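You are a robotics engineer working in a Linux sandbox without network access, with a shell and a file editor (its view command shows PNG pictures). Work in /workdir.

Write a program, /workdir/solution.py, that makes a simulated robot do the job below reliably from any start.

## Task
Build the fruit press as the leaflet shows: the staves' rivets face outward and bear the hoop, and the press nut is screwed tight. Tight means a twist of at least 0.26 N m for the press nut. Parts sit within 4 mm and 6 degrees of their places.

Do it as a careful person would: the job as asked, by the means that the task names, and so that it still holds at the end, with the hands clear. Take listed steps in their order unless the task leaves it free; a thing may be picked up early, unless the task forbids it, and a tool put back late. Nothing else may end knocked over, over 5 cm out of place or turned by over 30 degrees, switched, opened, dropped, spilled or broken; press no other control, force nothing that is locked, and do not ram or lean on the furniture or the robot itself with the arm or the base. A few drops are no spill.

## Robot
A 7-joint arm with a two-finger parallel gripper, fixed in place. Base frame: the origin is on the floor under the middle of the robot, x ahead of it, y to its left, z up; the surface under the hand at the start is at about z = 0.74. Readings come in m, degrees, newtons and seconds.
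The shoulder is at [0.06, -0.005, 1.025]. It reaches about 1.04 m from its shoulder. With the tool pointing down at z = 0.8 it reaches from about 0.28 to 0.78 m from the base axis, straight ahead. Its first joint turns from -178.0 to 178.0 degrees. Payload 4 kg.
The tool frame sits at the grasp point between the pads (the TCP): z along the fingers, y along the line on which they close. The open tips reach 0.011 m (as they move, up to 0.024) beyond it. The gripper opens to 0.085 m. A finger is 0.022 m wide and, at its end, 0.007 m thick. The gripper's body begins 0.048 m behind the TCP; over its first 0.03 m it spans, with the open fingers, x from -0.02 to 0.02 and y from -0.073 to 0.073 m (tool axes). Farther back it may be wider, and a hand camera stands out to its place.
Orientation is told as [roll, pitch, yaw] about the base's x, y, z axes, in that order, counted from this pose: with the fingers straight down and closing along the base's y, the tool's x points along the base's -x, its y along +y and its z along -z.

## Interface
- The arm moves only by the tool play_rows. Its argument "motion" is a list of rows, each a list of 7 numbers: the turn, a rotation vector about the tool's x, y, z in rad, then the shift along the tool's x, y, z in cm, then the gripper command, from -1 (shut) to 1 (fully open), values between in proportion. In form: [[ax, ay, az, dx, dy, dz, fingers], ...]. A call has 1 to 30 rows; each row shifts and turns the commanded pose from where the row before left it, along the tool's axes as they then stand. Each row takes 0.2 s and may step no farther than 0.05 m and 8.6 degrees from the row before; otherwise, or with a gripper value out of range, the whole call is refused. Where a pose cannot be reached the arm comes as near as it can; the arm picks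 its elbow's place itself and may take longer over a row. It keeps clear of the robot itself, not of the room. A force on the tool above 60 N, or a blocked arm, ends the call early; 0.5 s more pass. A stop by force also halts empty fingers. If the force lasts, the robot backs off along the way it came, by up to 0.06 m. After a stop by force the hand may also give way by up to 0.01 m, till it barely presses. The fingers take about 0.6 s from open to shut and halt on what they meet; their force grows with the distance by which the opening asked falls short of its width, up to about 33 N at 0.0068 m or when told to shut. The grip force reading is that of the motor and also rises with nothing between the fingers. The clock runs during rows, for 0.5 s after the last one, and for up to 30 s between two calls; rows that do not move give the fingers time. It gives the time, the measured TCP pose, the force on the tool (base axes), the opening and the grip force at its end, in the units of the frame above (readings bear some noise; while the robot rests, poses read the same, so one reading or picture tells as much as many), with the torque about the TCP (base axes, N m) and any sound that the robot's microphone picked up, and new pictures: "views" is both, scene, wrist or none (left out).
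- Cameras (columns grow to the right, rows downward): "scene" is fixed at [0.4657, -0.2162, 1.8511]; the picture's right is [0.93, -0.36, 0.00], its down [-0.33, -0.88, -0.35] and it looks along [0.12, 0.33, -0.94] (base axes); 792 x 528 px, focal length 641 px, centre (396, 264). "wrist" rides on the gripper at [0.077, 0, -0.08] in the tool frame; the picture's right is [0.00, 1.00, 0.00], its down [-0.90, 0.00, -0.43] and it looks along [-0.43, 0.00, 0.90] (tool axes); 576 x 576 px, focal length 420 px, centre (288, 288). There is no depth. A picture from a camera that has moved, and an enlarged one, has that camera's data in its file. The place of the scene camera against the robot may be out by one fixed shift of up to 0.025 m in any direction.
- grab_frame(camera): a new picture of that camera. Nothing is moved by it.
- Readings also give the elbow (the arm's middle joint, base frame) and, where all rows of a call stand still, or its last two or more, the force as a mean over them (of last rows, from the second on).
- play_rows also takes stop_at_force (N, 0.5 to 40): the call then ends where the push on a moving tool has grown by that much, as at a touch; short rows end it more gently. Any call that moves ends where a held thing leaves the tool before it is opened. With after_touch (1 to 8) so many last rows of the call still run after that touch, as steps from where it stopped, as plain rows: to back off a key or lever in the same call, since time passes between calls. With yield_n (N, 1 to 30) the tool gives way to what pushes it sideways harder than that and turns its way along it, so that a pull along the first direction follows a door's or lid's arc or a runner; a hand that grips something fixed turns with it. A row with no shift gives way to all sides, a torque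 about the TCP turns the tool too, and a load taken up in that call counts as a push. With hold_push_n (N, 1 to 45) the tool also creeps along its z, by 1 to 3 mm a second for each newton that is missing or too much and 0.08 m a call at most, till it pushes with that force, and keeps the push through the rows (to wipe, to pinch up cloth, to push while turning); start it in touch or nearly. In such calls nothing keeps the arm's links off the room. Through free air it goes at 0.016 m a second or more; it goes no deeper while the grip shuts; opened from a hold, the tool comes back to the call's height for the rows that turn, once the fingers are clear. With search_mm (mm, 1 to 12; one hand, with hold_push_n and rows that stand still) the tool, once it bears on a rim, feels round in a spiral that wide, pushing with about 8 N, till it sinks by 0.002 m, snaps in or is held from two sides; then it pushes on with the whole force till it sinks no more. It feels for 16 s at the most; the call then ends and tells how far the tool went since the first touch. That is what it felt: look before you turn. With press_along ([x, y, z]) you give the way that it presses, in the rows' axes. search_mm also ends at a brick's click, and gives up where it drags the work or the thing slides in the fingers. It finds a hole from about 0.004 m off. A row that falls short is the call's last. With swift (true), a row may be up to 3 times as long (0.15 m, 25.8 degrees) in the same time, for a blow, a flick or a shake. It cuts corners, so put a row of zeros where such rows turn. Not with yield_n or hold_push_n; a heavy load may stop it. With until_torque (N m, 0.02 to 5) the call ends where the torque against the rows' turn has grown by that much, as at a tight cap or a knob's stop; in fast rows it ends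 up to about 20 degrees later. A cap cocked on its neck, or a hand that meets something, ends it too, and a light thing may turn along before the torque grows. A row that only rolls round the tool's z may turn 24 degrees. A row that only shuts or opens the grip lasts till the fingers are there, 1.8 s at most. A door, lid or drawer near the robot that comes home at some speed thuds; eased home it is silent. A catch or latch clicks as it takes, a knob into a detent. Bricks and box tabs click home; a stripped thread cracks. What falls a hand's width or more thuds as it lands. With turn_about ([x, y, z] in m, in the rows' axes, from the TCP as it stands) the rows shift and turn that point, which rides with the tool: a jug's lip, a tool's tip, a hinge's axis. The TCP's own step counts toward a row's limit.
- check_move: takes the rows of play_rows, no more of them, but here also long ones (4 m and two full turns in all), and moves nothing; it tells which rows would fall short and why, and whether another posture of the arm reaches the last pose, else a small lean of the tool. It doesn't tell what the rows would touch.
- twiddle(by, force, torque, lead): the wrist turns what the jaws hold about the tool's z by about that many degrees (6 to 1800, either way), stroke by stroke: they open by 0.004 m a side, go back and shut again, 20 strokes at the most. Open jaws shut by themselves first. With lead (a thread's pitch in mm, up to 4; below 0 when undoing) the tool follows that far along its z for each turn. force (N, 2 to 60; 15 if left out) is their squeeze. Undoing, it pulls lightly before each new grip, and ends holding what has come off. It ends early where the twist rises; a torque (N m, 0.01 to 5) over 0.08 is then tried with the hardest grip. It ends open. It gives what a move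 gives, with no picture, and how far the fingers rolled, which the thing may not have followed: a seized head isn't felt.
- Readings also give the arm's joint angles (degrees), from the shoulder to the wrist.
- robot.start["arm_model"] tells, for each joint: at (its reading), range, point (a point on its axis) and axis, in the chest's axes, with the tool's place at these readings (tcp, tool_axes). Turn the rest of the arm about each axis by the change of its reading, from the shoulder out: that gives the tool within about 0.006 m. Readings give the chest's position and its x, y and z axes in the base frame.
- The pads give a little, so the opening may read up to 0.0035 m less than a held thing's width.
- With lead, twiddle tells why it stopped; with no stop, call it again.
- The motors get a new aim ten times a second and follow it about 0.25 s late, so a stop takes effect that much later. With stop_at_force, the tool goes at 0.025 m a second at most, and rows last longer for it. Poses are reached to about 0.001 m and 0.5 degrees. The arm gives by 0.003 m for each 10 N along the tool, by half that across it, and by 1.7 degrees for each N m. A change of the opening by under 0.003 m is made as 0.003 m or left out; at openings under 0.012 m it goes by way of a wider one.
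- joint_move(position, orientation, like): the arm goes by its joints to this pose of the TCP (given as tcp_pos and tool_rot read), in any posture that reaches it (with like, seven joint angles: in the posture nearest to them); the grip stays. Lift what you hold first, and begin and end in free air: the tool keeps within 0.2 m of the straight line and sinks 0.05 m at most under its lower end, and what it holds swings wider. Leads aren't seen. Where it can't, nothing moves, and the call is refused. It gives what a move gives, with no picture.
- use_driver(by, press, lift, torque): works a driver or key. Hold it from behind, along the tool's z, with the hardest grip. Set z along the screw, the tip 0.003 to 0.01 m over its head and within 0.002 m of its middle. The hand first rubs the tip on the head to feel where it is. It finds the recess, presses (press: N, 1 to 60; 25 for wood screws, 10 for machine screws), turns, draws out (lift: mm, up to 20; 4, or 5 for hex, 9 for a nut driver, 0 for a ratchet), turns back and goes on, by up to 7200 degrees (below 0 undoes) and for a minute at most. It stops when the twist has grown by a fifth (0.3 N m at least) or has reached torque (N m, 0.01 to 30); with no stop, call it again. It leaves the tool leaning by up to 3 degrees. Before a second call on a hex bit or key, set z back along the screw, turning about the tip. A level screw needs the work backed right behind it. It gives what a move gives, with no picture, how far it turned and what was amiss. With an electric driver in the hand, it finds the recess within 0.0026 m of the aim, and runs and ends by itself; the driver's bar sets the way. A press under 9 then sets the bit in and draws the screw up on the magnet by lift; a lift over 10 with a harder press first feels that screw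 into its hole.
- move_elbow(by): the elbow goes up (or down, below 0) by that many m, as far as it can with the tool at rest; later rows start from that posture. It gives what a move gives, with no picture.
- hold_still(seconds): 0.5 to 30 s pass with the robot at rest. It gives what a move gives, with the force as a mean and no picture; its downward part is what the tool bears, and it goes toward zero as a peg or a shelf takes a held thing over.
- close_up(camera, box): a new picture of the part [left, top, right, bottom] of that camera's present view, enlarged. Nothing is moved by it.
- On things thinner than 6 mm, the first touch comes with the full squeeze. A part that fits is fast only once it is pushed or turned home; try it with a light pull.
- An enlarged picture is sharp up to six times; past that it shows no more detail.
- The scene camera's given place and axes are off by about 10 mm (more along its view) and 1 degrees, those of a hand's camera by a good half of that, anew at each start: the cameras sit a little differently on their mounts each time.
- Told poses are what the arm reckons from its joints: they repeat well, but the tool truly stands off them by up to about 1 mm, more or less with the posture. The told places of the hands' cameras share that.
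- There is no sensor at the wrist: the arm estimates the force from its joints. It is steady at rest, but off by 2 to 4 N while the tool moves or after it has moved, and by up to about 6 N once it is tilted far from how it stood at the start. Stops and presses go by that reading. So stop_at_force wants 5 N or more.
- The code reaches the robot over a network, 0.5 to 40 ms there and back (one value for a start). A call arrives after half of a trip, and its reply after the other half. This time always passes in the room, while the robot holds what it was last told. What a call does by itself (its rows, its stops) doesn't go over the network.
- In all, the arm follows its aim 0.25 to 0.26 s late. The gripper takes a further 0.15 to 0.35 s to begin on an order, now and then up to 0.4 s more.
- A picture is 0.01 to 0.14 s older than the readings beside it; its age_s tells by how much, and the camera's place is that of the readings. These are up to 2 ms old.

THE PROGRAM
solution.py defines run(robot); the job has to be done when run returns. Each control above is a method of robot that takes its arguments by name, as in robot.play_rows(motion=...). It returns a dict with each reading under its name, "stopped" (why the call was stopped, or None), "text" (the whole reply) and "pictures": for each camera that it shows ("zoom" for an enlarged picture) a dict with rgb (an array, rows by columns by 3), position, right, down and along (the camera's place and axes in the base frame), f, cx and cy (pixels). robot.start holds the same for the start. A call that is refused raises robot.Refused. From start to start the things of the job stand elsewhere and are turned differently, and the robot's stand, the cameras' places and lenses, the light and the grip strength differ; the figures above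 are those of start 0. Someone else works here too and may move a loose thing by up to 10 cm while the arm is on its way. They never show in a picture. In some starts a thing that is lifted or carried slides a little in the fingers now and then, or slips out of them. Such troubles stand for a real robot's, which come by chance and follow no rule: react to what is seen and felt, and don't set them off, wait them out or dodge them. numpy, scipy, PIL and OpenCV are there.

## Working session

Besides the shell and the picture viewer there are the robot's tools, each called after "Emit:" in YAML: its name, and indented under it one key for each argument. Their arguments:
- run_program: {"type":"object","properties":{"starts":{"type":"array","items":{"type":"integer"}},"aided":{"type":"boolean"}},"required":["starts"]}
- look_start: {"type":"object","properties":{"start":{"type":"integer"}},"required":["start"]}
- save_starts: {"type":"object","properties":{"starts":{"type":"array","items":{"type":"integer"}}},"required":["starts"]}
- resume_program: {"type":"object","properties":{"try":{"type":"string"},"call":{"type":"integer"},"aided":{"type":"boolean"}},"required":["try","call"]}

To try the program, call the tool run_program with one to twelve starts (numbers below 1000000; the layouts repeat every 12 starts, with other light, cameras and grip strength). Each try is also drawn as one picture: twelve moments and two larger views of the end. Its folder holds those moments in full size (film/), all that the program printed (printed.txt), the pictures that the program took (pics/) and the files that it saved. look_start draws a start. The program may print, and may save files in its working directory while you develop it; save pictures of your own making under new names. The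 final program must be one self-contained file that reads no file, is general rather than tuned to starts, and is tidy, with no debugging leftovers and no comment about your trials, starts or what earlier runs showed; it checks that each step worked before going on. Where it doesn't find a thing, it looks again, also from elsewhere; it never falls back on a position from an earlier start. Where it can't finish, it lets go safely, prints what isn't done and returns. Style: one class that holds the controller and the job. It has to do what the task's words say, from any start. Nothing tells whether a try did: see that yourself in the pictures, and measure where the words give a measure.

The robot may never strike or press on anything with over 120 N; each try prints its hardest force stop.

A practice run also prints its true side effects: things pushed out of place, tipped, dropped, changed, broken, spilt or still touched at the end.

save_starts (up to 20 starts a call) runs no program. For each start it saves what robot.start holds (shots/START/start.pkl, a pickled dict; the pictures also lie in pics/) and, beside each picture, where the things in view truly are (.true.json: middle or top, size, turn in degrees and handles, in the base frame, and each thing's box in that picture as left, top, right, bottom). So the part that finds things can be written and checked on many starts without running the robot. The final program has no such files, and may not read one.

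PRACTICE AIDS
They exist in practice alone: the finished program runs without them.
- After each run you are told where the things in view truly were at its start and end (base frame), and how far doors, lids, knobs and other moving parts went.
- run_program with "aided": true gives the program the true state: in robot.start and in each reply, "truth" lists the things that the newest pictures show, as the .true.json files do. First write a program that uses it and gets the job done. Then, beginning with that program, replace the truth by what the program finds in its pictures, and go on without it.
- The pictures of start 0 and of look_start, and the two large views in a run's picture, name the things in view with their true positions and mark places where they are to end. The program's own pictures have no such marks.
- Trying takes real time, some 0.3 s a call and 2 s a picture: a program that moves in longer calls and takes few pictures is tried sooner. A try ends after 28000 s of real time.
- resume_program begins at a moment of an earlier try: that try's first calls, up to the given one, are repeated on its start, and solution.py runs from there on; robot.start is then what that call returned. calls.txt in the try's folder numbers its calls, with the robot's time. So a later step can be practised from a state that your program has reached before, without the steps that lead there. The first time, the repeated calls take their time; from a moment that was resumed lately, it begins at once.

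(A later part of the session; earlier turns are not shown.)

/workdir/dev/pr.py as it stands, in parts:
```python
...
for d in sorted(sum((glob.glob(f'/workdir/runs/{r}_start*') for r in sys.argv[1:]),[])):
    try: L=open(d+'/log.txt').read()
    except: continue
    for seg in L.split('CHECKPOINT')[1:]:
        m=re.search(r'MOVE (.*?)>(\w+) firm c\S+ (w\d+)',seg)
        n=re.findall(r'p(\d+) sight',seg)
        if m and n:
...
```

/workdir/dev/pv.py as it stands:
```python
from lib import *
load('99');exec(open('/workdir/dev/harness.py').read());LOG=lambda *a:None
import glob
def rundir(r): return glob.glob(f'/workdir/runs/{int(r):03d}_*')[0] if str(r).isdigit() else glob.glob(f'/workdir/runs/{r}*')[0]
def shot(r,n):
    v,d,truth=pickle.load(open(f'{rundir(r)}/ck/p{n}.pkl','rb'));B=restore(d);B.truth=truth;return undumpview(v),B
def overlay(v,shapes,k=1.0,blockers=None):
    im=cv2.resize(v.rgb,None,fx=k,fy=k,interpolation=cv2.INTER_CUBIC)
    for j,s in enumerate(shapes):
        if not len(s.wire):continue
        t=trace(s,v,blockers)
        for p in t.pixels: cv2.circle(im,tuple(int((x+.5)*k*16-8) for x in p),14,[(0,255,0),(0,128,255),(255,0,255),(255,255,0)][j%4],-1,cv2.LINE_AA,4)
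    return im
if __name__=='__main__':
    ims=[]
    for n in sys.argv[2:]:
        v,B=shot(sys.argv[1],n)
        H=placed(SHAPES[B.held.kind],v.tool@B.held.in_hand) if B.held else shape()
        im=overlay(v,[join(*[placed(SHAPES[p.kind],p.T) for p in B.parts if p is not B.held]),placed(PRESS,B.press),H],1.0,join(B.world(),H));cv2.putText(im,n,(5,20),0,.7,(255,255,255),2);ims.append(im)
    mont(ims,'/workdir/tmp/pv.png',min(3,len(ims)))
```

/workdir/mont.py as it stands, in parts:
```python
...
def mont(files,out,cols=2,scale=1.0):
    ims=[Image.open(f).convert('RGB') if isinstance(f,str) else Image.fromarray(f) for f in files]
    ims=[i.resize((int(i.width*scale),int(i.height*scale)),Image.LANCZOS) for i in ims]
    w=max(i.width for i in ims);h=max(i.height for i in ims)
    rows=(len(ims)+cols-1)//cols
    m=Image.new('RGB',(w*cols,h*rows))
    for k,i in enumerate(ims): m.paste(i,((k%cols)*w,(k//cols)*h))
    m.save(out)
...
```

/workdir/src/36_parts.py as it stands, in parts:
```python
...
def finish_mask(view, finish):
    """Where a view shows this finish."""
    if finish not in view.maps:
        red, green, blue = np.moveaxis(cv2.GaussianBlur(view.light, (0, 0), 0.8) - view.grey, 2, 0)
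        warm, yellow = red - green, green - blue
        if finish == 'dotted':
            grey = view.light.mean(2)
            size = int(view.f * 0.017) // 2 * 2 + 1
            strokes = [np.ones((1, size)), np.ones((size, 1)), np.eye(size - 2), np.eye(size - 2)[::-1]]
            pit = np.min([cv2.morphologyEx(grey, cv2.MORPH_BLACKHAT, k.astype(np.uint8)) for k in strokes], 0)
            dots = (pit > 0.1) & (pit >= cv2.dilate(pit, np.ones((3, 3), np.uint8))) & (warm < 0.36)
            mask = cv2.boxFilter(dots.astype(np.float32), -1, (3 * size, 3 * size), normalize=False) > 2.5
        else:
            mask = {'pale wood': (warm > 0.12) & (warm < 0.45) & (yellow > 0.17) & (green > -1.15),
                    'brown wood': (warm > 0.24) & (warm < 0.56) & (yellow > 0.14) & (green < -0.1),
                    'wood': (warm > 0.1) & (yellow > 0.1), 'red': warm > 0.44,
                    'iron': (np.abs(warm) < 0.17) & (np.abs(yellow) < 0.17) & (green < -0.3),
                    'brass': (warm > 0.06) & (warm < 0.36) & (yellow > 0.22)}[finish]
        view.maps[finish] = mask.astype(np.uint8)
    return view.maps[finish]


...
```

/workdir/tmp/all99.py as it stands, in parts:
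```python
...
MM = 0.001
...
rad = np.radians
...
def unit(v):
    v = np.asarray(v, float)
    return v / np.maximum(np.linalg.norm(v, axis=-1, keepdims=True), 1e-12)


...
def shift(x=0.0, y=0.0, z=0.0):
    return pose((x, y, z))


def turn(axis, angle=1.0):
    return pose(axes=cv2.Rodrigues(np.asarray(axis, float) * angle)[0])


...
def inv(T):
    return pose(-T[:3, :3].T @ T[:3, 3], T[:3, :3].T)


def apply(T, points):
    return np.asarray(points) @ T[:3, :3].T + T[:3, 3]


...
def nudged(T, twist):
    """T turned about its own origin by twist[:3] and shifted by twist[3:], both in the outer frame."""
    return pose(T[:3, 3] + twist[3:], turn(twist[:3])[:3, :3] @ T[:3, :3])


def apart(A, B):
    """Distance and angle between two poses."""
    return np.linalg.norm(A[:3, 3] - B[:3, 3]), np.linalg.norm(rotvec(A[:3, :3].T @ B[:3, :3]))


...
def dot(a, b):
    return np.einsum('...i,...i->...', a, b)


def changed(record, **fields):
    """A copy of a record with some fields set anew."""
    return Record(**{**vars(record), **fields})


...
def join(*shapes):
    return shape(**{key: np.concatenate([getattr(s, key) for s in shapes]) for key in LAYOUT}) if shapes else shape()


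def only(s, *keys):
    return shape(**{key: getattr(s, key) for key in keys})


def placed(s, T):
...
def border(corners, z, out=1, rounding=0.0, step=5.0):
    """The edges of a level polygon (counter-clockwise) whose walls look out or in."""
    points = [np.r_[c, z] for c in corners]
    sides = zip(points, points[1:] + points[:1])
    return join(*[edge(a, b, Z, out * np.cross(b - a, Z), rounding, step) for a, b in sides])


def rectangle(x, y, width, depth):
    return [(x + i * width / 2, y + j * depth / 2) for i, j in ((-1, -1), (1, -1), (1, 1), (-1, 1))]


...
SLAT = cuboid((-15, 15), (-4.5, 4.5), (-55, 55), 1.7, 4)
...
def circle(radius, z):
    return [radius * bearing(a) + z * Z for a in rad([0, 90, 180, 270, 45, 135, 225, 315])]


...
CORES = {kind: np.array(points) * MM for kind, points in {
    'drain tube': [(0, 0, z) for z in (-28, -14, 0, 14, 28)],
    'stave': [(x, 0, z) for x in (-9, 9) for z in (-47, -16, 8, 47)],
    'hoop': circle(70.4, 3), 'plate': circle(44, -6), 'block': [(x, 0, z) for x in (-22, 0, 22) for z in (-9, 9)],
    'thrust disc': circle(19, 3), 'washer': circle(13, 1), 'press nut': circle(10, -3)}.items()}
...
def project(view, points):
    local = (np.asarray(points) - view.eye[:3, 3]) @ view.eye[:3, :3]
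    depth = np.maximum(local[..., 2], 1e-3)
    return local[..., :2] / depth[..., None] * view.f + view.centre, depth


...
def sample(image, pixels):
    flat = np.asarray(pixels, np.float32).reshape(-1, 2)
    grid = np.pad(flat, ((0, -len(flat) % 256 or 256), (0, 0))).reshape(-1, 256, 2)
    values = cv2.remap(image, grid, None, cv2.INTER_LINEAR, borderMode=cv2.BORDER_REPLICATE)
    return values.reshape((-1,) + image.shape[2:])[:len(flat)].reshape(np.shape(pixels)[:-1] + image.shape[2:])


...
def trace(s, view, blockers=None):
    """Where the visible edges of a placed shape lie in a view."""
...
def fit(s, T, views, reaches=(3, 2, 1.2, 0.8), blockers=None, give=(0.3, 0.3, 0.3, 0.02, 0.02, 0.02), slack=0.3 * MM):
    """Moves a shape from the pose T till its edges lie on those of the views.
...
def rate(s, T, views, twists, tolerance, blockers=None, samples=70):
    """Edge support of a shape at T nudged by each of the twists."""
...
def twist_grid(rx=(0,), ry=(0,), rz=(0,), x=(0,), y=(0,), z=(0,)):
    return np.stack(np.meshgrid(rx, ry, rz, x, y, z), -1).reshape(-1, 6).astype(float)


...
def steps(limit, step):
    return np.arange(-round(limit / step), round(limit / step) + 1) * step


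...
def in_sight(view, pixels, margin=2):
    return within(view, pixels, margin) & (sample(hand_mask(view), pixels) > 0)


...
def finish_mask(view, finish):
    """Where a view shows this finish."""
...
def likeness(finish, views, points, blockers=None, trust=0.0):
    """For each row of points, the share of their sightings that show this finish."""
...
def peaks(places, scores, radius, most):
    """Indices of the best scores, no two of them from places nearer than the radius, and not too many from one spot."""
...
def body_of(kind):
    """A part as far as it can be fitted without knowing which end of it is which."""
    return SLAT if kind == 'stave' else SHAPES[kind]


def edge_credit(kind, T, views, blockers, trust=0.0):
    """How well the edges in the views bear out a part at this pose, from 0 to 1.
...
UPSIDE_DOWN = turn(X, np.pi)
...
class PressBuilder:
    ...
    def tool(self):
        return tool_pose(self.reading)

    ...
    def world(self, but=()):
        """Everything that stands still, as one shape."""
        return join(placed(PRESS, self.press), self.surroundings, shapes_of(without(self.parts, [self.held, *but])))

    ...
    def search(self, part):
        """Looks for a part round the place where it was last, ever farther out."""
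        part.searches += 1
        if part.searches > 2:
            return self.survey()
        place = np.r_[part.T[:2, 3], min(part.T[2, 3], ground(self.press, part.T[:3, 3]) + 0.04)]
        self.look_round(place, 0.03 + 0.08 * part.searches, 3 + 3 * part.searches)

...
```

```bash
cd /workdir/dev && cat > h4.py <<'EOF'
from pv import *
import re
def hold(B,view,ends=0,floor=None,lateral=(0.002,0.0001)):
    part, back, pivot = B.held, inv(view.tool), shift(z=0.012)
    own = changed(view, eye=B.mount, hand=placed(view.hand, back),maps={})
    blockers = placed(only(B.world(), 'boxes', 'drums'), back)
    body=body_of('stave')
    if ends:
        e=border(rectangle(0,0,30,9),55,1,1.7,ends);body=join(body,e,placed(e,UPSIDE_DOWN))
    if floor is not None:
        m=finish_mask(own,'wood')>0
        t=project(own,apply(part.in_hand,CORES['stave']))[0];t=t[in_sight(own,t)]
        tone=np.median(sample(own.light,t),0) if len(t) else np.zeros(3)
        own.light=np.maximum(own.light,(tone-floor).astype(np.float32))
    s, give = placed(body, inv(pivot) @ part.in_hand), (lateral[0], 0.012, 0.002, 0.0008, lateral[1], 0.0008)
    def settled(start, trust):
        T = fit(s, start, [own], (2, 1.2, 0.8, 0.6), blockers, give, 1e-6)[0] @ inv(pivot) @ part.in_hand
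        core = apply(T, CORES[part.kind])[None]
        alike = likeness('wood', [own], core, blockers, 1)[0] if part.kind == 'stave' else 1
        return edge_credit(part.kind, T, [own], blockers, trust) * min(1, 0.3 + 0.8 * alike), T
    slides = twist_grid(ry=rad(steps(14, 2)), x=steps(0.015, 0.0015), z=steps(0.015, 0.0015))
    best = settled(pivot, 0.7)
    needed = best[0] + 0.06
    for start in [pivot @ turn(Y, angle) for angle in rad([0, -30, 30]) if needed < 0.82]:
        scores = rate(s, start, [own], slides, 1.0 * MM, blockers)
        for i in peaks(slides * (0, 0.05, 0, 1, 0, 1), scores, 4 * MM, 6):
            credit_there, T = settled(nudged(start, slides[i]), 0.2)
            worth = credit_there - 5 * np.linalg.norm(slides[i, 3:])
            needed, best = (worth, (credit_there, T)) if worth > needed else (needed, best)
    return best
def foot_error(view,T):
    # mm by which the true foot edge lies beyond (+) the model's, along the stave's centre line in the picture
    H=placed(SLAT,T);t=trace(H,view);loc=apply(inv(T),t.points);down=-np.sign(T[2,2])
    k=loc[:,2]*down>0.0535
    if not k.any(): return np.nan
    c=project(view,T[:3,3])[0];f=project(view,apply(T,(0,0,down*.055)))[0];d=unit(f-c)
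    k&=np.abs(dot(t.across,d))>.7
    if not k.any(): return np.nan
    far=(t.pixels[k]@d);sel=far>far.max()-3;p=t.pixels[k][sel].mean(0);sc=t.scale[k][sel].mean()
    o=np.arange(-40,15,.25);prof=sample(view.rgb.astype(np.float32),p+o[:,None]*d);w=prof[:,0]+prof[:,1]
    inside=np.median(w[(o<-25)]);low=np.flatnonzero((w<0.68*inside)&(o>-30))
    return o[low[0]]/sc*1000 if len(low) else np.nan
if __name__=='__main__':
  rows=[]
  for r in sys.argv[1:]:
    L=open(rundir(r)+'/log.txt').read()
    for seg in L.split('CHECKPOINT')[1:]:
        m=re.search(r'MOVE stave>(\w+) firm c\S+ (w\d+)',seg);ns=re.findall(r'p(\d+) sight',seg)
        if not(m and ns): continue
        for n in ns:
            v,B=shot(r,n);res=[hold(B,v,**k) for k in ({},dict(ends=1.5),dict(floor=.35),dict(ends=1.5,floor=.35))]
            rows.append([m[2]=='w9',m[1]=='press']+[foot_error(v,v.tool@T) for c,T in res]+[c for c,T in res])
            print(r[-2:],n,m[1],m[2],len(ns),np.round(rows[-1][2:6],1),np.round(rows[-1][6:],2),[round(float(np.degrees(apart(T,res[0][1])[1])),1) for c,T in res[1:]],flush=True)
  pickle.dump(rows,open(f'/workdir/tmp/h4_{sys.argv[1]}.pkl','wb'))
EOF
(python3 h4.py 026_start46 026_start40 026_start44 > ../tmp/h4a.txt 2>&1 &) ; python3 h4.py 026_start45 026_start48 026_start59 > ../tmp/h4b.txt 2>&1; sleep 20; cat ../tmp/h4a.txt ../tmp/h4b.txt | grep -E "w9|Error|line"
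```

```text
46 303 rack w9 1 [-0.1 -0.1  0.4  0.4] [0.86 0.86 0.84 0.84] [0.0, 0.1, 0.1]
46 404 press w9 1 [nan nan nan nan] [0.77 0.78 0.72 0.74] [0.1, 0.9, 1.0]
46 488 rack w9 1 [-0.3 -0.1  0.4  0.4] [0.85 0.85 0.84 0.84] [0.0, 0.2, 0.2]
46 517 press w9 2 [-2.6 -2.6  0.1  0.3] [0.83 0.83 0.78 0.79] [0.0, 1.2, 1.3]
46 523 press w9 2 [-2.3 -3.8  4.1  0.3] [0.76 0.82 0.76 0.78] [0.9, 3.6, 1.2]
46 607 rack w9 1 [-0.3 -0.3  0.3  0.4] [0.85 0.84 0.85 0.84] [0.3, 0.2, 0.2]
46 636 press w9 12 [-3.  -0.4 -0.8 -0.8] [0.77 0.85 0.8  0.8 ] [1.4, 0.9, 1.0]
46 642 press w9 12 [-4.  -4.3 -1.1 -4.8] [0.84 0.84 0.81 0.8 ] [0.2, 1.5, 0.6]
46 648 press w9 12 [-3.8 -3.8 -3.2 -3.2] [0.78 0.78 0.73 0.72] [0.0, 0.2, 0.1]
46 654 press w9 12 [-5.4 -5.4  0.3  0.4] [0.69 0.69 0.76 0.77] [0.0, 3.3, 3.3]
46 660 press w9 12 [-6.3 -6.1  nan  0.4] [0.73 0.73 0.76 0.78] [0.1, 4.5, 3.6]
46 666 press w9 12 [-7.5 -9.4  nan -6.7] [0.67 0.67 0.75 0.64] [1.0, 5.7, 0.4]
46 672 press w9 12 [-7.  -6.9 -7.7 -7.7] [0.75 0.75 0.65 0.64] [0.1, 0.4, 0.4]
46 678 press w9 12 [-8.6 -8.4  nan  nan] [0.64 0.65 0.68 0.68] [0.1, 6.3, 5.2]
46 684 press w9 12 [-11.7 -13.1   nan   nan] [0.48 0.56 0.57 0.59] [0.8, 8.3, 8.2]
46 690 press w9 12 [-7.5 -7.3 -8.1 -7.5] [0.64 0.65 0.51 0.56] [0.2, 0.3, 0.1]
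46 696 press w9 12 [-8.9 -7.8 -7.7 -7.7] [0.55 0.56 0.53 0.53] [0.6, 0.5, 0.5]
46 702 press w9 12 [-7.9 -7.8 -8.3 -8.2] [0.65 0.67 0.6  0.6 ] [0.1, 0.3, 0.2]
46 750 press w9 1 [-3.  -2.9 -1.9 -1.9] [0.83 0.85 0.74 0.74] [0.1, 0.3, 0.3]
46 834 rack w9 1 [-0.3 -0.1  0.3  0.3] [0.84 0.85 0.85 0.85] [0.1, 0.1, 0.1]
46 866 press w9 1 [nan nan nan nan] [0.81 0.81 0.75 0.74] [0.0, 0.6, 0.6]
46 952 press w9 1 [nan nan nan nan] [0.73 0.82 0.7  0.7 ] [0.7, 0.3, 0.3]
40 121 press w9 1 [-0.1 -0.1  0.4  0.4] [0.9  0.9  0.89 0.89] [0.0, 0.0, 0.0]
40 582 press w9 1 [-0.3 -0.1  0.3  0.4] [0.83 0.82 0.76 0.76] [0.0, 0.1, 0.2]
40 691 press w9 1 [-0.1 -0.1  1.3  0.4] [0.82 0.82 0.8  0.78] [0.1, 0.6, 0.2]
40 762 press w9 1 [-12.5 -12.3 -11.6 -11.6] [0.82 0.81 0.72 0.72] [0.1, 0.3, 0.3]
40 1042 press w9 1 [-1.3 -0.4  0.   0.1] [0.81 0.82 0.83 0.83] [0.5, 0.5, 0.6]
44 353 press w9 1 [nan nan nan nan] [0.8  0.8  0.82 0.8 ] [0.1, 0.4, 0.1]
44 437 press w9 1 [-8.1 -7.9 -7.4 -7.6] [0.83 0.83 0.78 0.78] [0.0, 0.2, 0.2]
44 547 press w9 1 [-1.7 -0.3  0.   0.3] [0.77 0.86 0.83 0.86] [0.8, 0.7, 0.9]
44 674 press w9 1 [-1.2 -0.4  0.3  0.1] [0.84 0.84 0.84 0.84] [0.5, 0.6, 0.5]
44 775 press w9 1 [-6.1 -6.3 -5.4 -5.8] [0.85 0.85 0.71 0.74] [0.1, 0.5, 0.2]
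45 284 rack w9 1 [0.2 0.2 0.4 0.3] [0.81 0.83 0.84 0.84] [0.3, 0.2, 0.3]
45 426 press w9 1 [0.3 0.3 nan nan] [0.85 0.85 0.84 0.82] [0.0, 0.2, 0.2]
45 620 press w9 1 [0.  0.  0.5 0.5] [0.9 0.9 0.9 0.9] [0.0, 0.1, 0.1]
45 719 press w9 1 [nan nan nan nan] [0.86 0.86 0.8  0.81] [0.0, 0.0, 0.0]
45 836 press w9 1 [-0.3 -0.3  0.3  0.1] [0.82 0.82 0.82 0.82] [0.0, 0.1, 0.1]
45 978 press w9 1 [-0.1  0.   0.4  0.4] [0.88 0.88 0.87 0.87] [0.1, 0.2, 0.2]
45 1077 press w9 1 [ -6.4  -6.3 -10.2 -10.3] [0.87 0.87 0.72 0.74] [0.0, 0.3, 0.1]
48 509 press w9 1 [-1.6 -0.4  0.1  0.3] [0.79 0.87 0.85 0.85] [0.8, 0.7, 0.7]
48 605 press w9 1 [nan nan nan nan] [0.81 0.83 0.81 0.81] [0.4, 0.5, 0.6]
48 682 press w9 1 [nan nan nan nan] [0.84 0.84 0.8  0.84] [1.1, 0.7, 1.1]
48 781 press w9 1 [  nan -10.4 -11.9 -11.9] [0.78 0.82 0.77 0.78] [0.5, 0.5, 0.5]
48 841 rack w9 1 [0.3 0.3 0.6 0.5] [0.83 0.82 0.82 0.83] [0.0, 0.1, 0.1]
48 867 press w9 1 [-0.3 -0.3  0.3  0.3] [0.84 0.84 0.78 0.78] [0.0, 0.1, 0.1]
48 978 press w9 1 [-2.  -3.6 -1.  -0.5] [0.77 0.82 0.76 0.8 ] [1.0, 0.4, 0.7]
59 179 press w9 1 [-0.3 -0.3  0.6  0.6] [0.88 0.88 0.84 0.85] [0.0, 0.1, 0.1]
59 385 press w9 1 [-0.4 -0.3  0.4  0.4] [0.89 0.89 0.86 0.86] [0.1, 0.1, 0.1]
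59 493 press w9 1 [-0.3 -0.1  1.5  0.6] [0.76 0.8  0.76 0.73] [0.1, 0.5, 0.1]
59 601 press w9 1 [-1.1 -0.1  0.6  0.4] [0.83 0.84 0.82 0.83] [0.6, 0.8, 0.7]
59 739 press w9 1 [-2.6 -2.8 -2.9 -2.9] [0.86 0.86 0.77 0.78] [0.2, 0.4, 0.5]
59 839 press w9 1 [-0.4 -0.3 -0.7 -0.8] [0.83 0.87 0.82 0.82] [0.1, 0.2, 0.2]
```

```bash
cd /workdir/dev && sed -n 1,32p ../src/36_parts.py; cat > h5.py <<'EOF'
from pv import *
import re
ENDS=border(rectangle(0,0,30,9),55,1,1.7,1.5);ENDS=join(ENDS,placed(ENDS,UPSIDE_DOWN))
TIPS=np.array([(x,y,z) for x in (-12.5,12.5) for y in (-2.5,2.5) for z in (-53,53)])*MM
def hold(B,view,ends=0,tips=0):
    part, back, pivot = B.held, inv(view.tool), shift(z=0.012)
    own = changed(view, eye=B.mount, hand=placed(view.hand, back),maps={})
    blockers = placed(only(B.world(), 'boxes', 'drums'), back)
    body=join(SLAT,ENDS) if ends else SLAT
    s, give = placed(body, inv(pivot) @ part.in_hand), (0.002, 0.012, 0.002, 0.0008, 0.0001, 0.0008)
    def settled(start, trust):
        T = fit(s, start, [own], (2, 1.2, 0.8, 0.6), blockers, give, 1e-6)[0] @ inv(pivot) @ part.in_hand
        core = apply(T, CORES[part.kind])[None]
        alike = likeness('wood', [own], core, blockers, 1)[0] if part.kind == 'stave' else 1
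        c=edge_credit(part.kind, T, [own], blockers, trust) * min(1, 0.3 + 0.8 * alike)
        if tips: c*=0.8+0.2*likeness('pale wood',[own],apply(T,TIPS)[:,None],blockers,0.01).min()
        return c, T
    slides = twist_grid(ry=rad(steps(14, 2)), x=steps(0.015, 0.0015), z=steps(0.015, 0.0015))
    best = settled(pivot, 0.7)
    needed = best[0] + 0.06
    for start in [pivot @ turn(Y, angle) for angle in rad([0, -30, 30]) if needed < 0.82]:
        scores = rate(s, start, [own], slides, 1.0 * MM, blockers)
        for i in peaks(slides * (0, 0.05, 0, 1, 0, 1), scores, 4 * MM, 6):
            credit_there, T = settled(nudged(start, slides[i]), 0.2)
            worth = credit_there - 5 * np.linalg.norm(slides[i, 3:])
            needed, best = (worth, (credit_there, T)) if worth > needed else (needed, best)
    return best
def crop(v,B,Ts,size=230,k=3.,mask=None):
    T=v.tool@Ts[0];down=-np.sign(T[2,2]);px,_=project(v,apply(T,(0,0,down*.055)))
    M=np.array([[k,0,size/2-k*px[0]],[0,k,size*.55-k*px[1]]]);im=cv2.warpAffine(v.rgb,M,(size,size),flags=cv2.INTER_CUBIC)
    im=(255*(im/255.)**.75).astype(np.uint8)
    for j,T in enumerate(Ts):
        t=trace(placed(join(ENDS,only(SLAT,'boxes')),v.tool@T),v)
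        for p in t.pixels: cv2.circle(im,tuple(int(x*16) for x in M@np.r_[p,1]),14,[(255,0,255),(0,255,0),(0,200,255)][j],-1,cv2.LINE_AA,4)
    return im
if __name__=='__main__':
  ims=[];rows=[]
  for r in sys.argv[2:]:
    L=open(rundir(r)+'/log.txt').read()
    for seg in L.split('CHECKPOINT')[1:]:
        m=re.search(r'MOVE stave>(\w+) firm c\S+ (w\d+)',seg);ns=re.findall(r'p(\d+) sight',seg)
        if not(m and ns): continue
        for n in ns:
            v,B=shot(r,n);res=[hold(B,v,**k) for k in ({},dict(ends=1),dict(ends=1,tips=1))]
            down=-np.sign((v.tool@res[0][1])[2,2]);feet=[apply(v.tool@T,(0,0,down*.055)) for c,T in res]
            d=[1000*np.linalg.norm((f-feet[0])[:2]) for f in feet[1:]]
            print(r[-2:],n,m[1],m[2],len(ns),np.round([c for c,T in res],2),np.round(d,1),flush=True)
            if max(d)>0.8:
                im=crop(v,B,[T for c,T in res]);cv2.putText(im,f'{r[-2:]}:{n}',(3,14),0,.5,(255,255,255),1);ims.append(im)
  mont(ims,f'/workdir/tmp/{sys.argv[1]}.png',8,1)
EOF
(python3 h5.py h5a 026_start46 026_start40 026_start44 > ../tmp/h5a.txt 2>&1 &) ; python3 h5.py h5b 026_start45 026_start48 026_start59 > ../tmp/h5b.txt 2>&1; sleep 25; cat ../tmp/h5a.txt ../tmp/h5b.txt | cut -c1-70 | paste - - | column -t -s$'\t'
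```

```text
def board_tint(views, press):
    """The log colour of the bare grey board."""
    spots = apply(press, [(x, y, BOARD) for x in steps(0.42, 0.02) for y in steps(0.14, 0.02) if np.hypot(x, y) > 0.13])
    seen = [(view, project(view, spots)[0]) for view in views]
    return np.median(np.concatenate([sample(view.light, pixels[in_sight(view, pixels)]) for view, pixels in seen]), 0)


def in_sight(view, pixels, margin=2):
    return within(view, pixels, margin) & (sample(hand_mask(view), pixels) > 0)


def showing(views, point, most=12):
    """The views that have the point in sight, the sharpest first."""
    scales = []
    for view in views:
        pixel, depth = project(view, point[None])
        scales.append((view.f / depth * in_sight(view, pixel, 10))[0])
    return [views[k] for k in np.argsort(scales)[::-1][:most] if scales[k] > 0]


def finish_mask(view, finish):
    """Where a view shows this finish."""
    if finish not in view.maps:
        red, green, blue = np.moveaxis(cv2.GaussianBlur(view.light, (0, 0), 0.8) - view.grey, 2, 0)
        warm, yellow = red - green, green - blue
        if finish == 'dotted':
            grey = view.light.mean(2)
            size = int(view.f * 0.017) // 2 * 2 + 1
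            strokes = [np.ones((1, size)), np.ones((size, 1)), np.eye(size - 2), np.eye(size - 2)[::-1]]
            pit = np.min([cv2.morphologyEx(grey, cv2.MORPH_BLACKHAT, k.astype(np.uint8)) for k in strokes], 0)bash: column: command not found
```

```bash
cd /workdir && cat tmp/h5a.txt tmp/h5b.txt | cut -c1-70 | sed 's/  */ /g' | paste - - - | cut -c1-200
```

```text
46 121 press w30 1 [0.84 0.84 0.82] [0. 0.]	46 147 press w30 2 [0.91 0.91 0.89] [0. 0.]	46 153 press w30 2 [0.92 0.92 0.9 ] [0. 0.]
46 179 press w30 1 [0.85 0.86 0.84] [0. 0.]	46 205 press w30 1 [0.86 0.86 0.85] [0. 0.]	46 231 rack w30 1 [0.73 0.8 0.64] [0.1 0.1]
46 265 rack w30 1 [0.82 0.81 0.65] [0. 0.]	46 303 rack w9 1 [0.86 0.86 0.84] [0. 0.]	46 333 press w30 1 [0.88 0.88 0.86] [0.1 0.1]
46 379 rack w30 1 [0.88 0.89 0.71] [0.1 0.1]	46 404 press w9 1 [0.77 0.78 0.76] [0. 0.]	46 451 rack w30 1 [0.88 0.89 0.72] [0.1 0.1]
46 488 rack w9 1 [0.85 0.85 0.83] [0.1 0.1]	46 517 press w9 2 [0.83 0.83 0.81] [0.1 0.1]	46 523 press w9 2 [0.76 0.82 0.78] [1.7 2. ]
46 569 rack w30 1 [0.89 0.89 0.71] [0. 0.]	46 607 rack w9 1 [0.85 0.84 0.83] [0. 0.]	46 636 press w9 12 [0.77 0.85 0.84] [2.6 2.6]
46 642 press w9 12 [0.84 0.84 0.8 ] [0.3 3.6]	46 648 press w9 12 [0.78 0.78 0.76] [0. 3.9]	46 654 press w9 12 [0.69 0.69 0.71] [0.1 5.3]
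46 660 press w9 12 [0.73 0.73 0.58] [0.2 0.2]	46 666 press w9 12 [0.67 0.67 0.54] [2. 2.]	46 672 press w9 12 [0.75 0.75 0.6 ] [0.1 0.1]
46 678 press w9 12 [0.64 0.65 0.52] [0.2 0.2]	46 684 press w9 12 [0.48 0.56 0.45] [1.6 1.6]	46 690 press w9 12 [0.64 0.65 0.52] [0.3 0.3]
46 696 press w9 12 [0.55 0.56 0.45] [1.2 1.2]	46 702 press w9 12 [0.65 0.67 0.54] [0.1 0.1]	46 750 press w9 1 [0.83 0.85 0.83] [0.3 0.3]
46 796 rack w30 1 [0.91 0.91 0.73] [0. 0.]	46 834 rack w9 1 [0.84 0.85 0.83] [0.1 0.1]	46 866 press w9 1 [0.81 0.81 0.8 ] [0.1 0.1]
46 913 rack w30 1 [0.86 0.86 0.85] [0.1 0.1]	46 952 press w9 1 [0.73 0.82 0.81] [1.7 1.7]	40 121 press w9 1 [0.9 0.9 0.89] [0.1 0.1]
40 147 press w30 1 [0.9 0.9 0.88] [0.1 0.1]	40 173 rack w30 1 [0.91 0.9 0.89] [0.1 0.1]	40 210 rack w30 1 [0.87 0.87 0.86] [0. 0.]
40 239 press w30 1 [0.9 0.9 0.88] [0. 0.]	40 266 rack w30 1 [0.89 0.89 0.89] [0. 0.]	40 304 rack w30 1 [0.86 0.86 0.85] [0. 0.]
40 332 press w30 1 [0.92 0.92 0.74] [0. 0.]	40 358 rack w30 1 [0.92 0.92 0.92] [0. 0.]	40 395 rack w30 1 [0.89 0.89 0.88] [0. 0.]
40 424 press w30 1 [0.93 0.93 0.91] [0. 0.]	40 470 press w30 1 [0.92 0.92 0.73] [0. 0.]	40 544 rack w30 1 [0.88 0.9 0.88] [0.1 0.1]
40 582 press w9 1 [0.83 0.82 0.81] [0.1 0.1]	40 628 rack w30 1 [0.92 0.92 0.92] [0. 0.]	40 665 rack w30 1 [0.89 0.9 0.88] [0. 0.]
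40 691 press w9 1 [0.82 0.82 0.81] [0.1 0.1]	40 737 rack w30 1 [0.9 0.9 0.9] [0. 0.]	40 762 press w9 1 [0.82 0.81 0.65] [0.2 0.2]
40 968 rack w30 1 [0.89 0.89 0.71] [0. 0.]	40 1006 rack w30 1 [0.88 0.88 0.86] [0. 0.]	40 1042 press w9 1 [0.81 0.82 0.65] [0.9 0.9]
44 154 press w30 1 [0.88 0.88 0.86] [0. 0.]	44 180 press w30 1 [0.88 0.88 0.87] [0. 0.]	44 207 press w30 1 [0.87 0.87 0.86] [0. 0.]
44 234 press w30 1 [0.92 0.92 0.9 ] [0. 0.]	44 260 press w30 1 [0.9 0.9 0.88] [0. 0.]	44 286 rack w30 1 [0.88 0.88 0.88] [0. 0.]
44 323 rack w30 1 [0.89 0.9 0.88] [0.1 0.1]	44 353 press w9 1 [0.8 0.8 0.79] [0.2 0.2]	44 399 rack w30 1 [0.89 0.89 0.89] [0. 0.]
44 437 press w9 1 [0.83 0.83 0.81] [0.1 0.1]	44 484 rack w30 1 [0.9 0.9 0.9] [0. 0.]	44 521 rack w30 1 [0.86 0.85 0.84] [0. 0.]
44 547 press w9 1 [0.77 0.86 0.85] [1.4 1.4]	44 607 rack w30 1 [0.81 0.83 0.81] [0.1 0.1]	44 645 rack w30 1 [0.88 0.88 0.87] [0.1 0.1]
44 674 press w9 1 [0.84 0.84 0.83] [0.8 0.8]	44 749 rack w30 1 [0.85 0.85 0.85] [0. 0.]	44 775 press w9 1 [0.85 0.85 0.83] [0.1 0.1]
45 157 rack w30 1 [0.9 0.9 0.88] [0. 0.]	45 195 rack w30 2 [0.87 0.87 0.85] [0. 0.]	45 201 rack w30 2 [0.88 0.88 0.87] [0. 0.]
45 229 press w30 1 [0.89 0.89 0.88] [0. 0.]	45 255 press w30 1 [0.94 0.94 0.94] [0. 0.]	45 284 rack w9 1 [0.81 0.83 0.66] [0.1 0.1]
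45 310 press w30 1 [0.88 0.88 0.87] [0. 0.]	45 336 rack w30 4 [0.71 0.64 0.64] [3. 5.2]	45 342 rack w30 4 [0.75 0.73 0.58] [5.7 5.7]
45 348 rack w30 4 [0.8 0.8 0.8] [0.1 0.1]	45 354 rack w30 4 [0.81 0.82 0.82] [0.1 0.1]	45 391 rack w30 2 [0.86 0.86 0.84] [0. 0.]
45 397 rack w30 2 [0.86 0.86 0.84] [0. 0.]	45 426 press w9 1 [0.85 0.85 0.84] [0. 0.]	45 452 rack w30 1 [0.91 0.91 0.91] [0. 0.]
45 489 rack w30 2 [0.91 0.91 0.89] [0. 0.]	45 495 rack w30 2 [0.9 0.9 0.89] [0. 0.]	45 525 press w30 1 [0.92 0.92 0.91] [0. 0.]
45 551 rack w30 1 [0.74 0.73 0.59] [0.1 0.1]	45 589 rack w30 1 [0.9 0.91 0.9 ] [0.1 0.1]	45 620 press w9 1 [0.9 0.9 0.89] [0.1 0.1]
45 687 rack w30 1 [0.87 0.87 0.86] [0. 0.]	45 719 press w9 1 [0.86 0.86 0.84] [0. 0.]	45 765 rack w30 1 [0.89 0.89 0.88] [0. 0.]
45 802 rack w30 1 [0.91 0.91 0.89] [0. 0.]	45 836 press w9 1 [0.82 0.82 0.81] [0. 0.]	45 896 rack w30 1 [0.89 0.89 0.89] [0. 0.]
45 934 rack w30 3 [0.91 0.91 0.89] [0. 0.]	45 940 rack w30 3 [0.91 0.91 0.89] [0. 0.]	45 946 rack w30 3 [0.92 0.92 0.9 ] [0. 0.]
45 978 press w9 1 [0.88 0.88 0.87] [0.1 0.1]	45 1039 rack w30 1 [0.83 0.83 0.67] [0. 0.]	45 1077 press w9 1 [0.87 0.87 0.85] [0. 0.]
48 120 press w30 1 [0.86 0.86 0.84] [0. 0.]	48 168 rack w30 1 [0.88 0.88 0.86] [0. 0.]	48 199 press w30 1 [0.9 0.9 0.88] [0. 0.]
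48 226 rack w30 1 [0.86 0.86 0.86] [0. 0.]	48 277 rack w30 1 [0.84 0.84 0.84] [0. 0.]	48 302 press w30 1 [0.86 0.86 0.85] [0. 0.]
48 348 rack w30 1 [0.86 0.86 0.84] [0. 0.]	48 384 press w30 1 [0.89 0.9 0.88] [0. 0.]	48 430 rack w30 1 [0.83 0.83 0.83] [0. 0.]
48 482 rack w30 1 [0.84 0.85 0.85] [0. 0.]	48 509 press w9 1 [0.79 0.87 0.85] [1.3 1.3]	48 573 rack w30 1 [0.89 0.89 0.89] [0. 0.]
48 605 press w9 1 [0.81 0.83 0.82] [0.7 0.7]	48 651 rack w30 1 [0.89 0.89 0.87] [0. 0.]	48 682 press w9 1 [0.84 0.84 0.82] [2.1 2.1]
48 746 rack w30 1 [0.87 0.87 0.85] [0. 0.]	48 781 press w9 1 [0.78 0.82 0.81] [1. 1.]	48 841 rack w9 1 [0.83 0.82 0.81] [0. 0.]
48 867 press w9 1 [0.84 0.84 0.82] [0.1 0.1]	48 941 rack w30 1 [0.86 0.86 0.69] [0. 0.]	48 978 press w9 1 [0.77 0.82 0.65] [1.8 1.8]
59 127 press w30 1 [0.85 0.85 0.83] [0. 0.]	59 153 press w30 1 [0.9 0.9 0.88] [0. 0.]	59 179 press w9 1 [0.88 0.88 0.87] [0.1 0.1]
59 205 press w30 1 [0.85 0.85 0.83] [0. 0.]	59 231 rack w30 1 [0.9 0.9 0.9] [0. 0.]	59 268 rack w30 1 [0.89 0.9 0.88] [0.1 0.1]
59 294 press w30 1 [0.91 0.91 0.89] [0. 0.]	59 320 rack w30 1 [0.87 0.87 0.87] [0. 0.]	59 358 rack w30 1 [0.9 0.9 0.88] [0.1 0.1]
59 385 press w9 1 [0.89 0.89 0.88] [0.1 0.1]	59 431 rack w30 1 [0.82 0.82 0.82] [0. 0.]	59 468 rack w30 1 [0.89 0.89 0.87] [0.1 0.1]
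59 493 press w9 1 [0.76 0.8 0.79] [0. 0.]	59 539 rack w30 1 [0.86 0.86 0.86] [0. 0.]	59 576 rack w30 1 [0.9 0.9 0.88] [0.1 0.1]
59 601 press w9 1 [0.83 0.84 0.82] [1.1 1.1]	59 675 rack w30 1 [0.85 0.85 0.85] [0. 0.]	59 712 rack w30 1 [0.89 0.89 0.87] [0.1 0.1]
59 739 press w9 1 [0.86 0.86 0.84] [0.3 0.3]	59 814 rack w30 1 [0.87 0.87 0.86] [0. 0.]	59 839 press w9 1 [0.83 0.87 0.86] [0.2 0.2]
```

View /workdir/tmp/h5a.png

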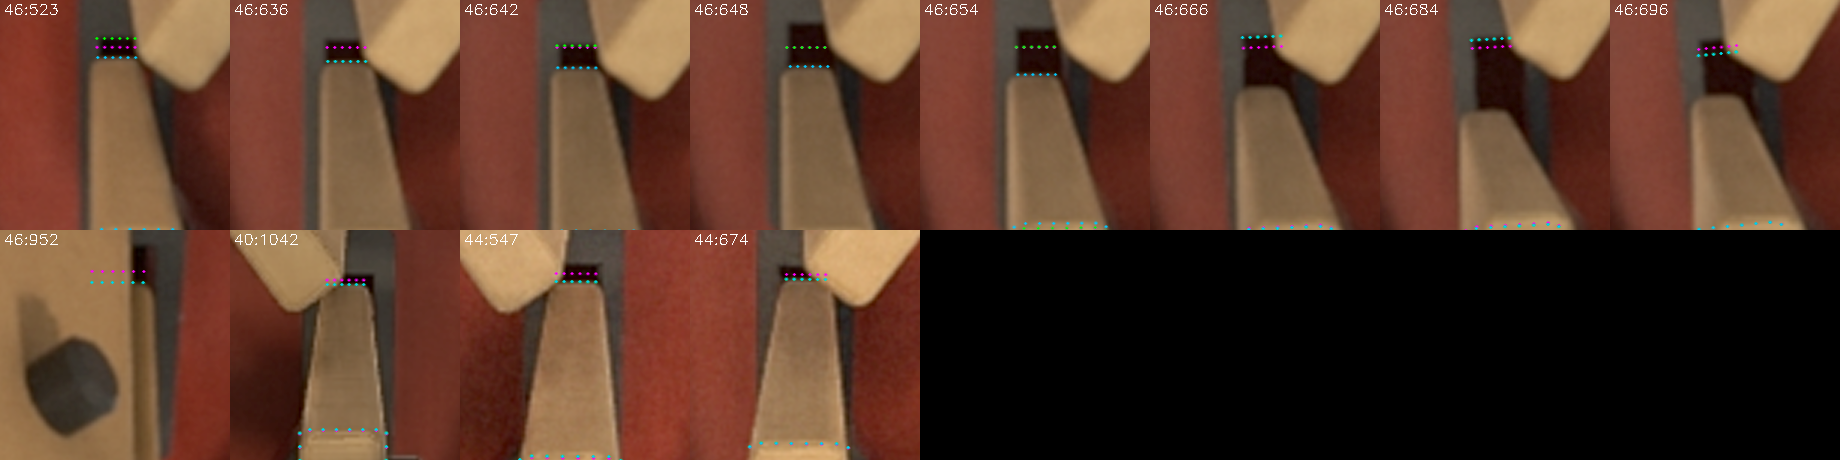

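View /workdir/tmp/h5b.png

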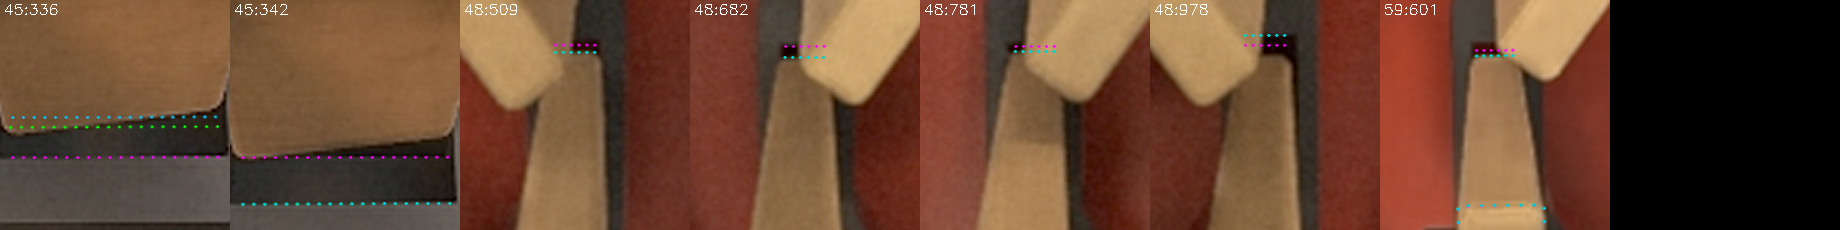

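```bash
cd /workdir; ls; ls src dev tmp | head -150; wc -l src/*
```

```text
data
dev
mont.py
pics
runs
shots
solution.py
src
start0
tmp
dev:
a1.py
b1.py
ba.py
both.sh
build.py
ck
d1.py
d2.py
d3.py
d4.py
d5.py
d6.py
d7.py
d8.py
e2.py
e3.py
e4.py
ed.py
ex_base.py
g1.py
geo.py
geo1.py
geo2.py
geo3.py
geo4.py
geo5.py
geo6.py
grip.py
h1.py
h2.py
h3.py
h4.py
h5.py
harness.py
he8.pkl
he8_0.99.pkl
he8_0.995.pkl
he8_1.pkl
k1.py
k2.py
k3.py
k4.py
k5.py
k6.py
lib.py
mc.py
n1.py
n2.py
n3.py
n4.py
n5.py
p1.py
p2.py
p3.py
p4.py
pick.py
plot.py
pr.py
pv.py
pv2.py
pv3.py
r1.py
r2.py
r3.py
r4.py
r5.py
r6.py
r7.py
res.sh
seg.sh
show.py
st.py
sum.sh
t0.py
t1.py
t2.py
t3.py
t_arm.py
t_prec.py
t_survey.py
t_under.py
tq.py
v1.py
v2.py
v3.py
v4.py
v5.py
v6.py
v7.py
z1.py

src:
10_math.py
20_shapes.py
25_things.py
30_vision.py
32_search.py
34_find.py
36_parts.py
40_arm.py
45_grasps.py
50_class.py
55_plan.py
60_act.py
70_job.py

tmp:
a.png
all50.py
all55.py
all99.py
e1.py
e2.py
e3.py
h4_026_start45.pkl
h4_026_start46.pkl
h4a.txt
h4b.txt
h5a.png
h5a.txt
h5b.png
h5b.txt
m.png
m2.png
mc1
o1
o2
p1.out
p1_after.txt
p1_before.txt
p2.png
pv.png
pv_a.png
riv_022_start16.pkl
riv_022_start22.pkl
rivf_022_start16.pkl
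rivf_022_start22.pkl
scenes0.png
scenes1.png
scenes2.png
src_bak1
src_bak2
src_bak3
src_bak4
src_bak5
src_bak6
src_bak7
src_bak8
t_body.py
    92 src/10_math.py
   104 src/20_shapes.py
   158 src/25_things.py
   205 src/30_vision.py
   128 src/32_search.py
    22 src/34_find.py
   391 src/36_parts.py
    96 src/40_arm.py
   257 src/45_grasps.py
   347 src/50_class.py
   309 src/55_plan.py
   280 src/60_act.py
    97 src/70_job.py
  2486 total
```

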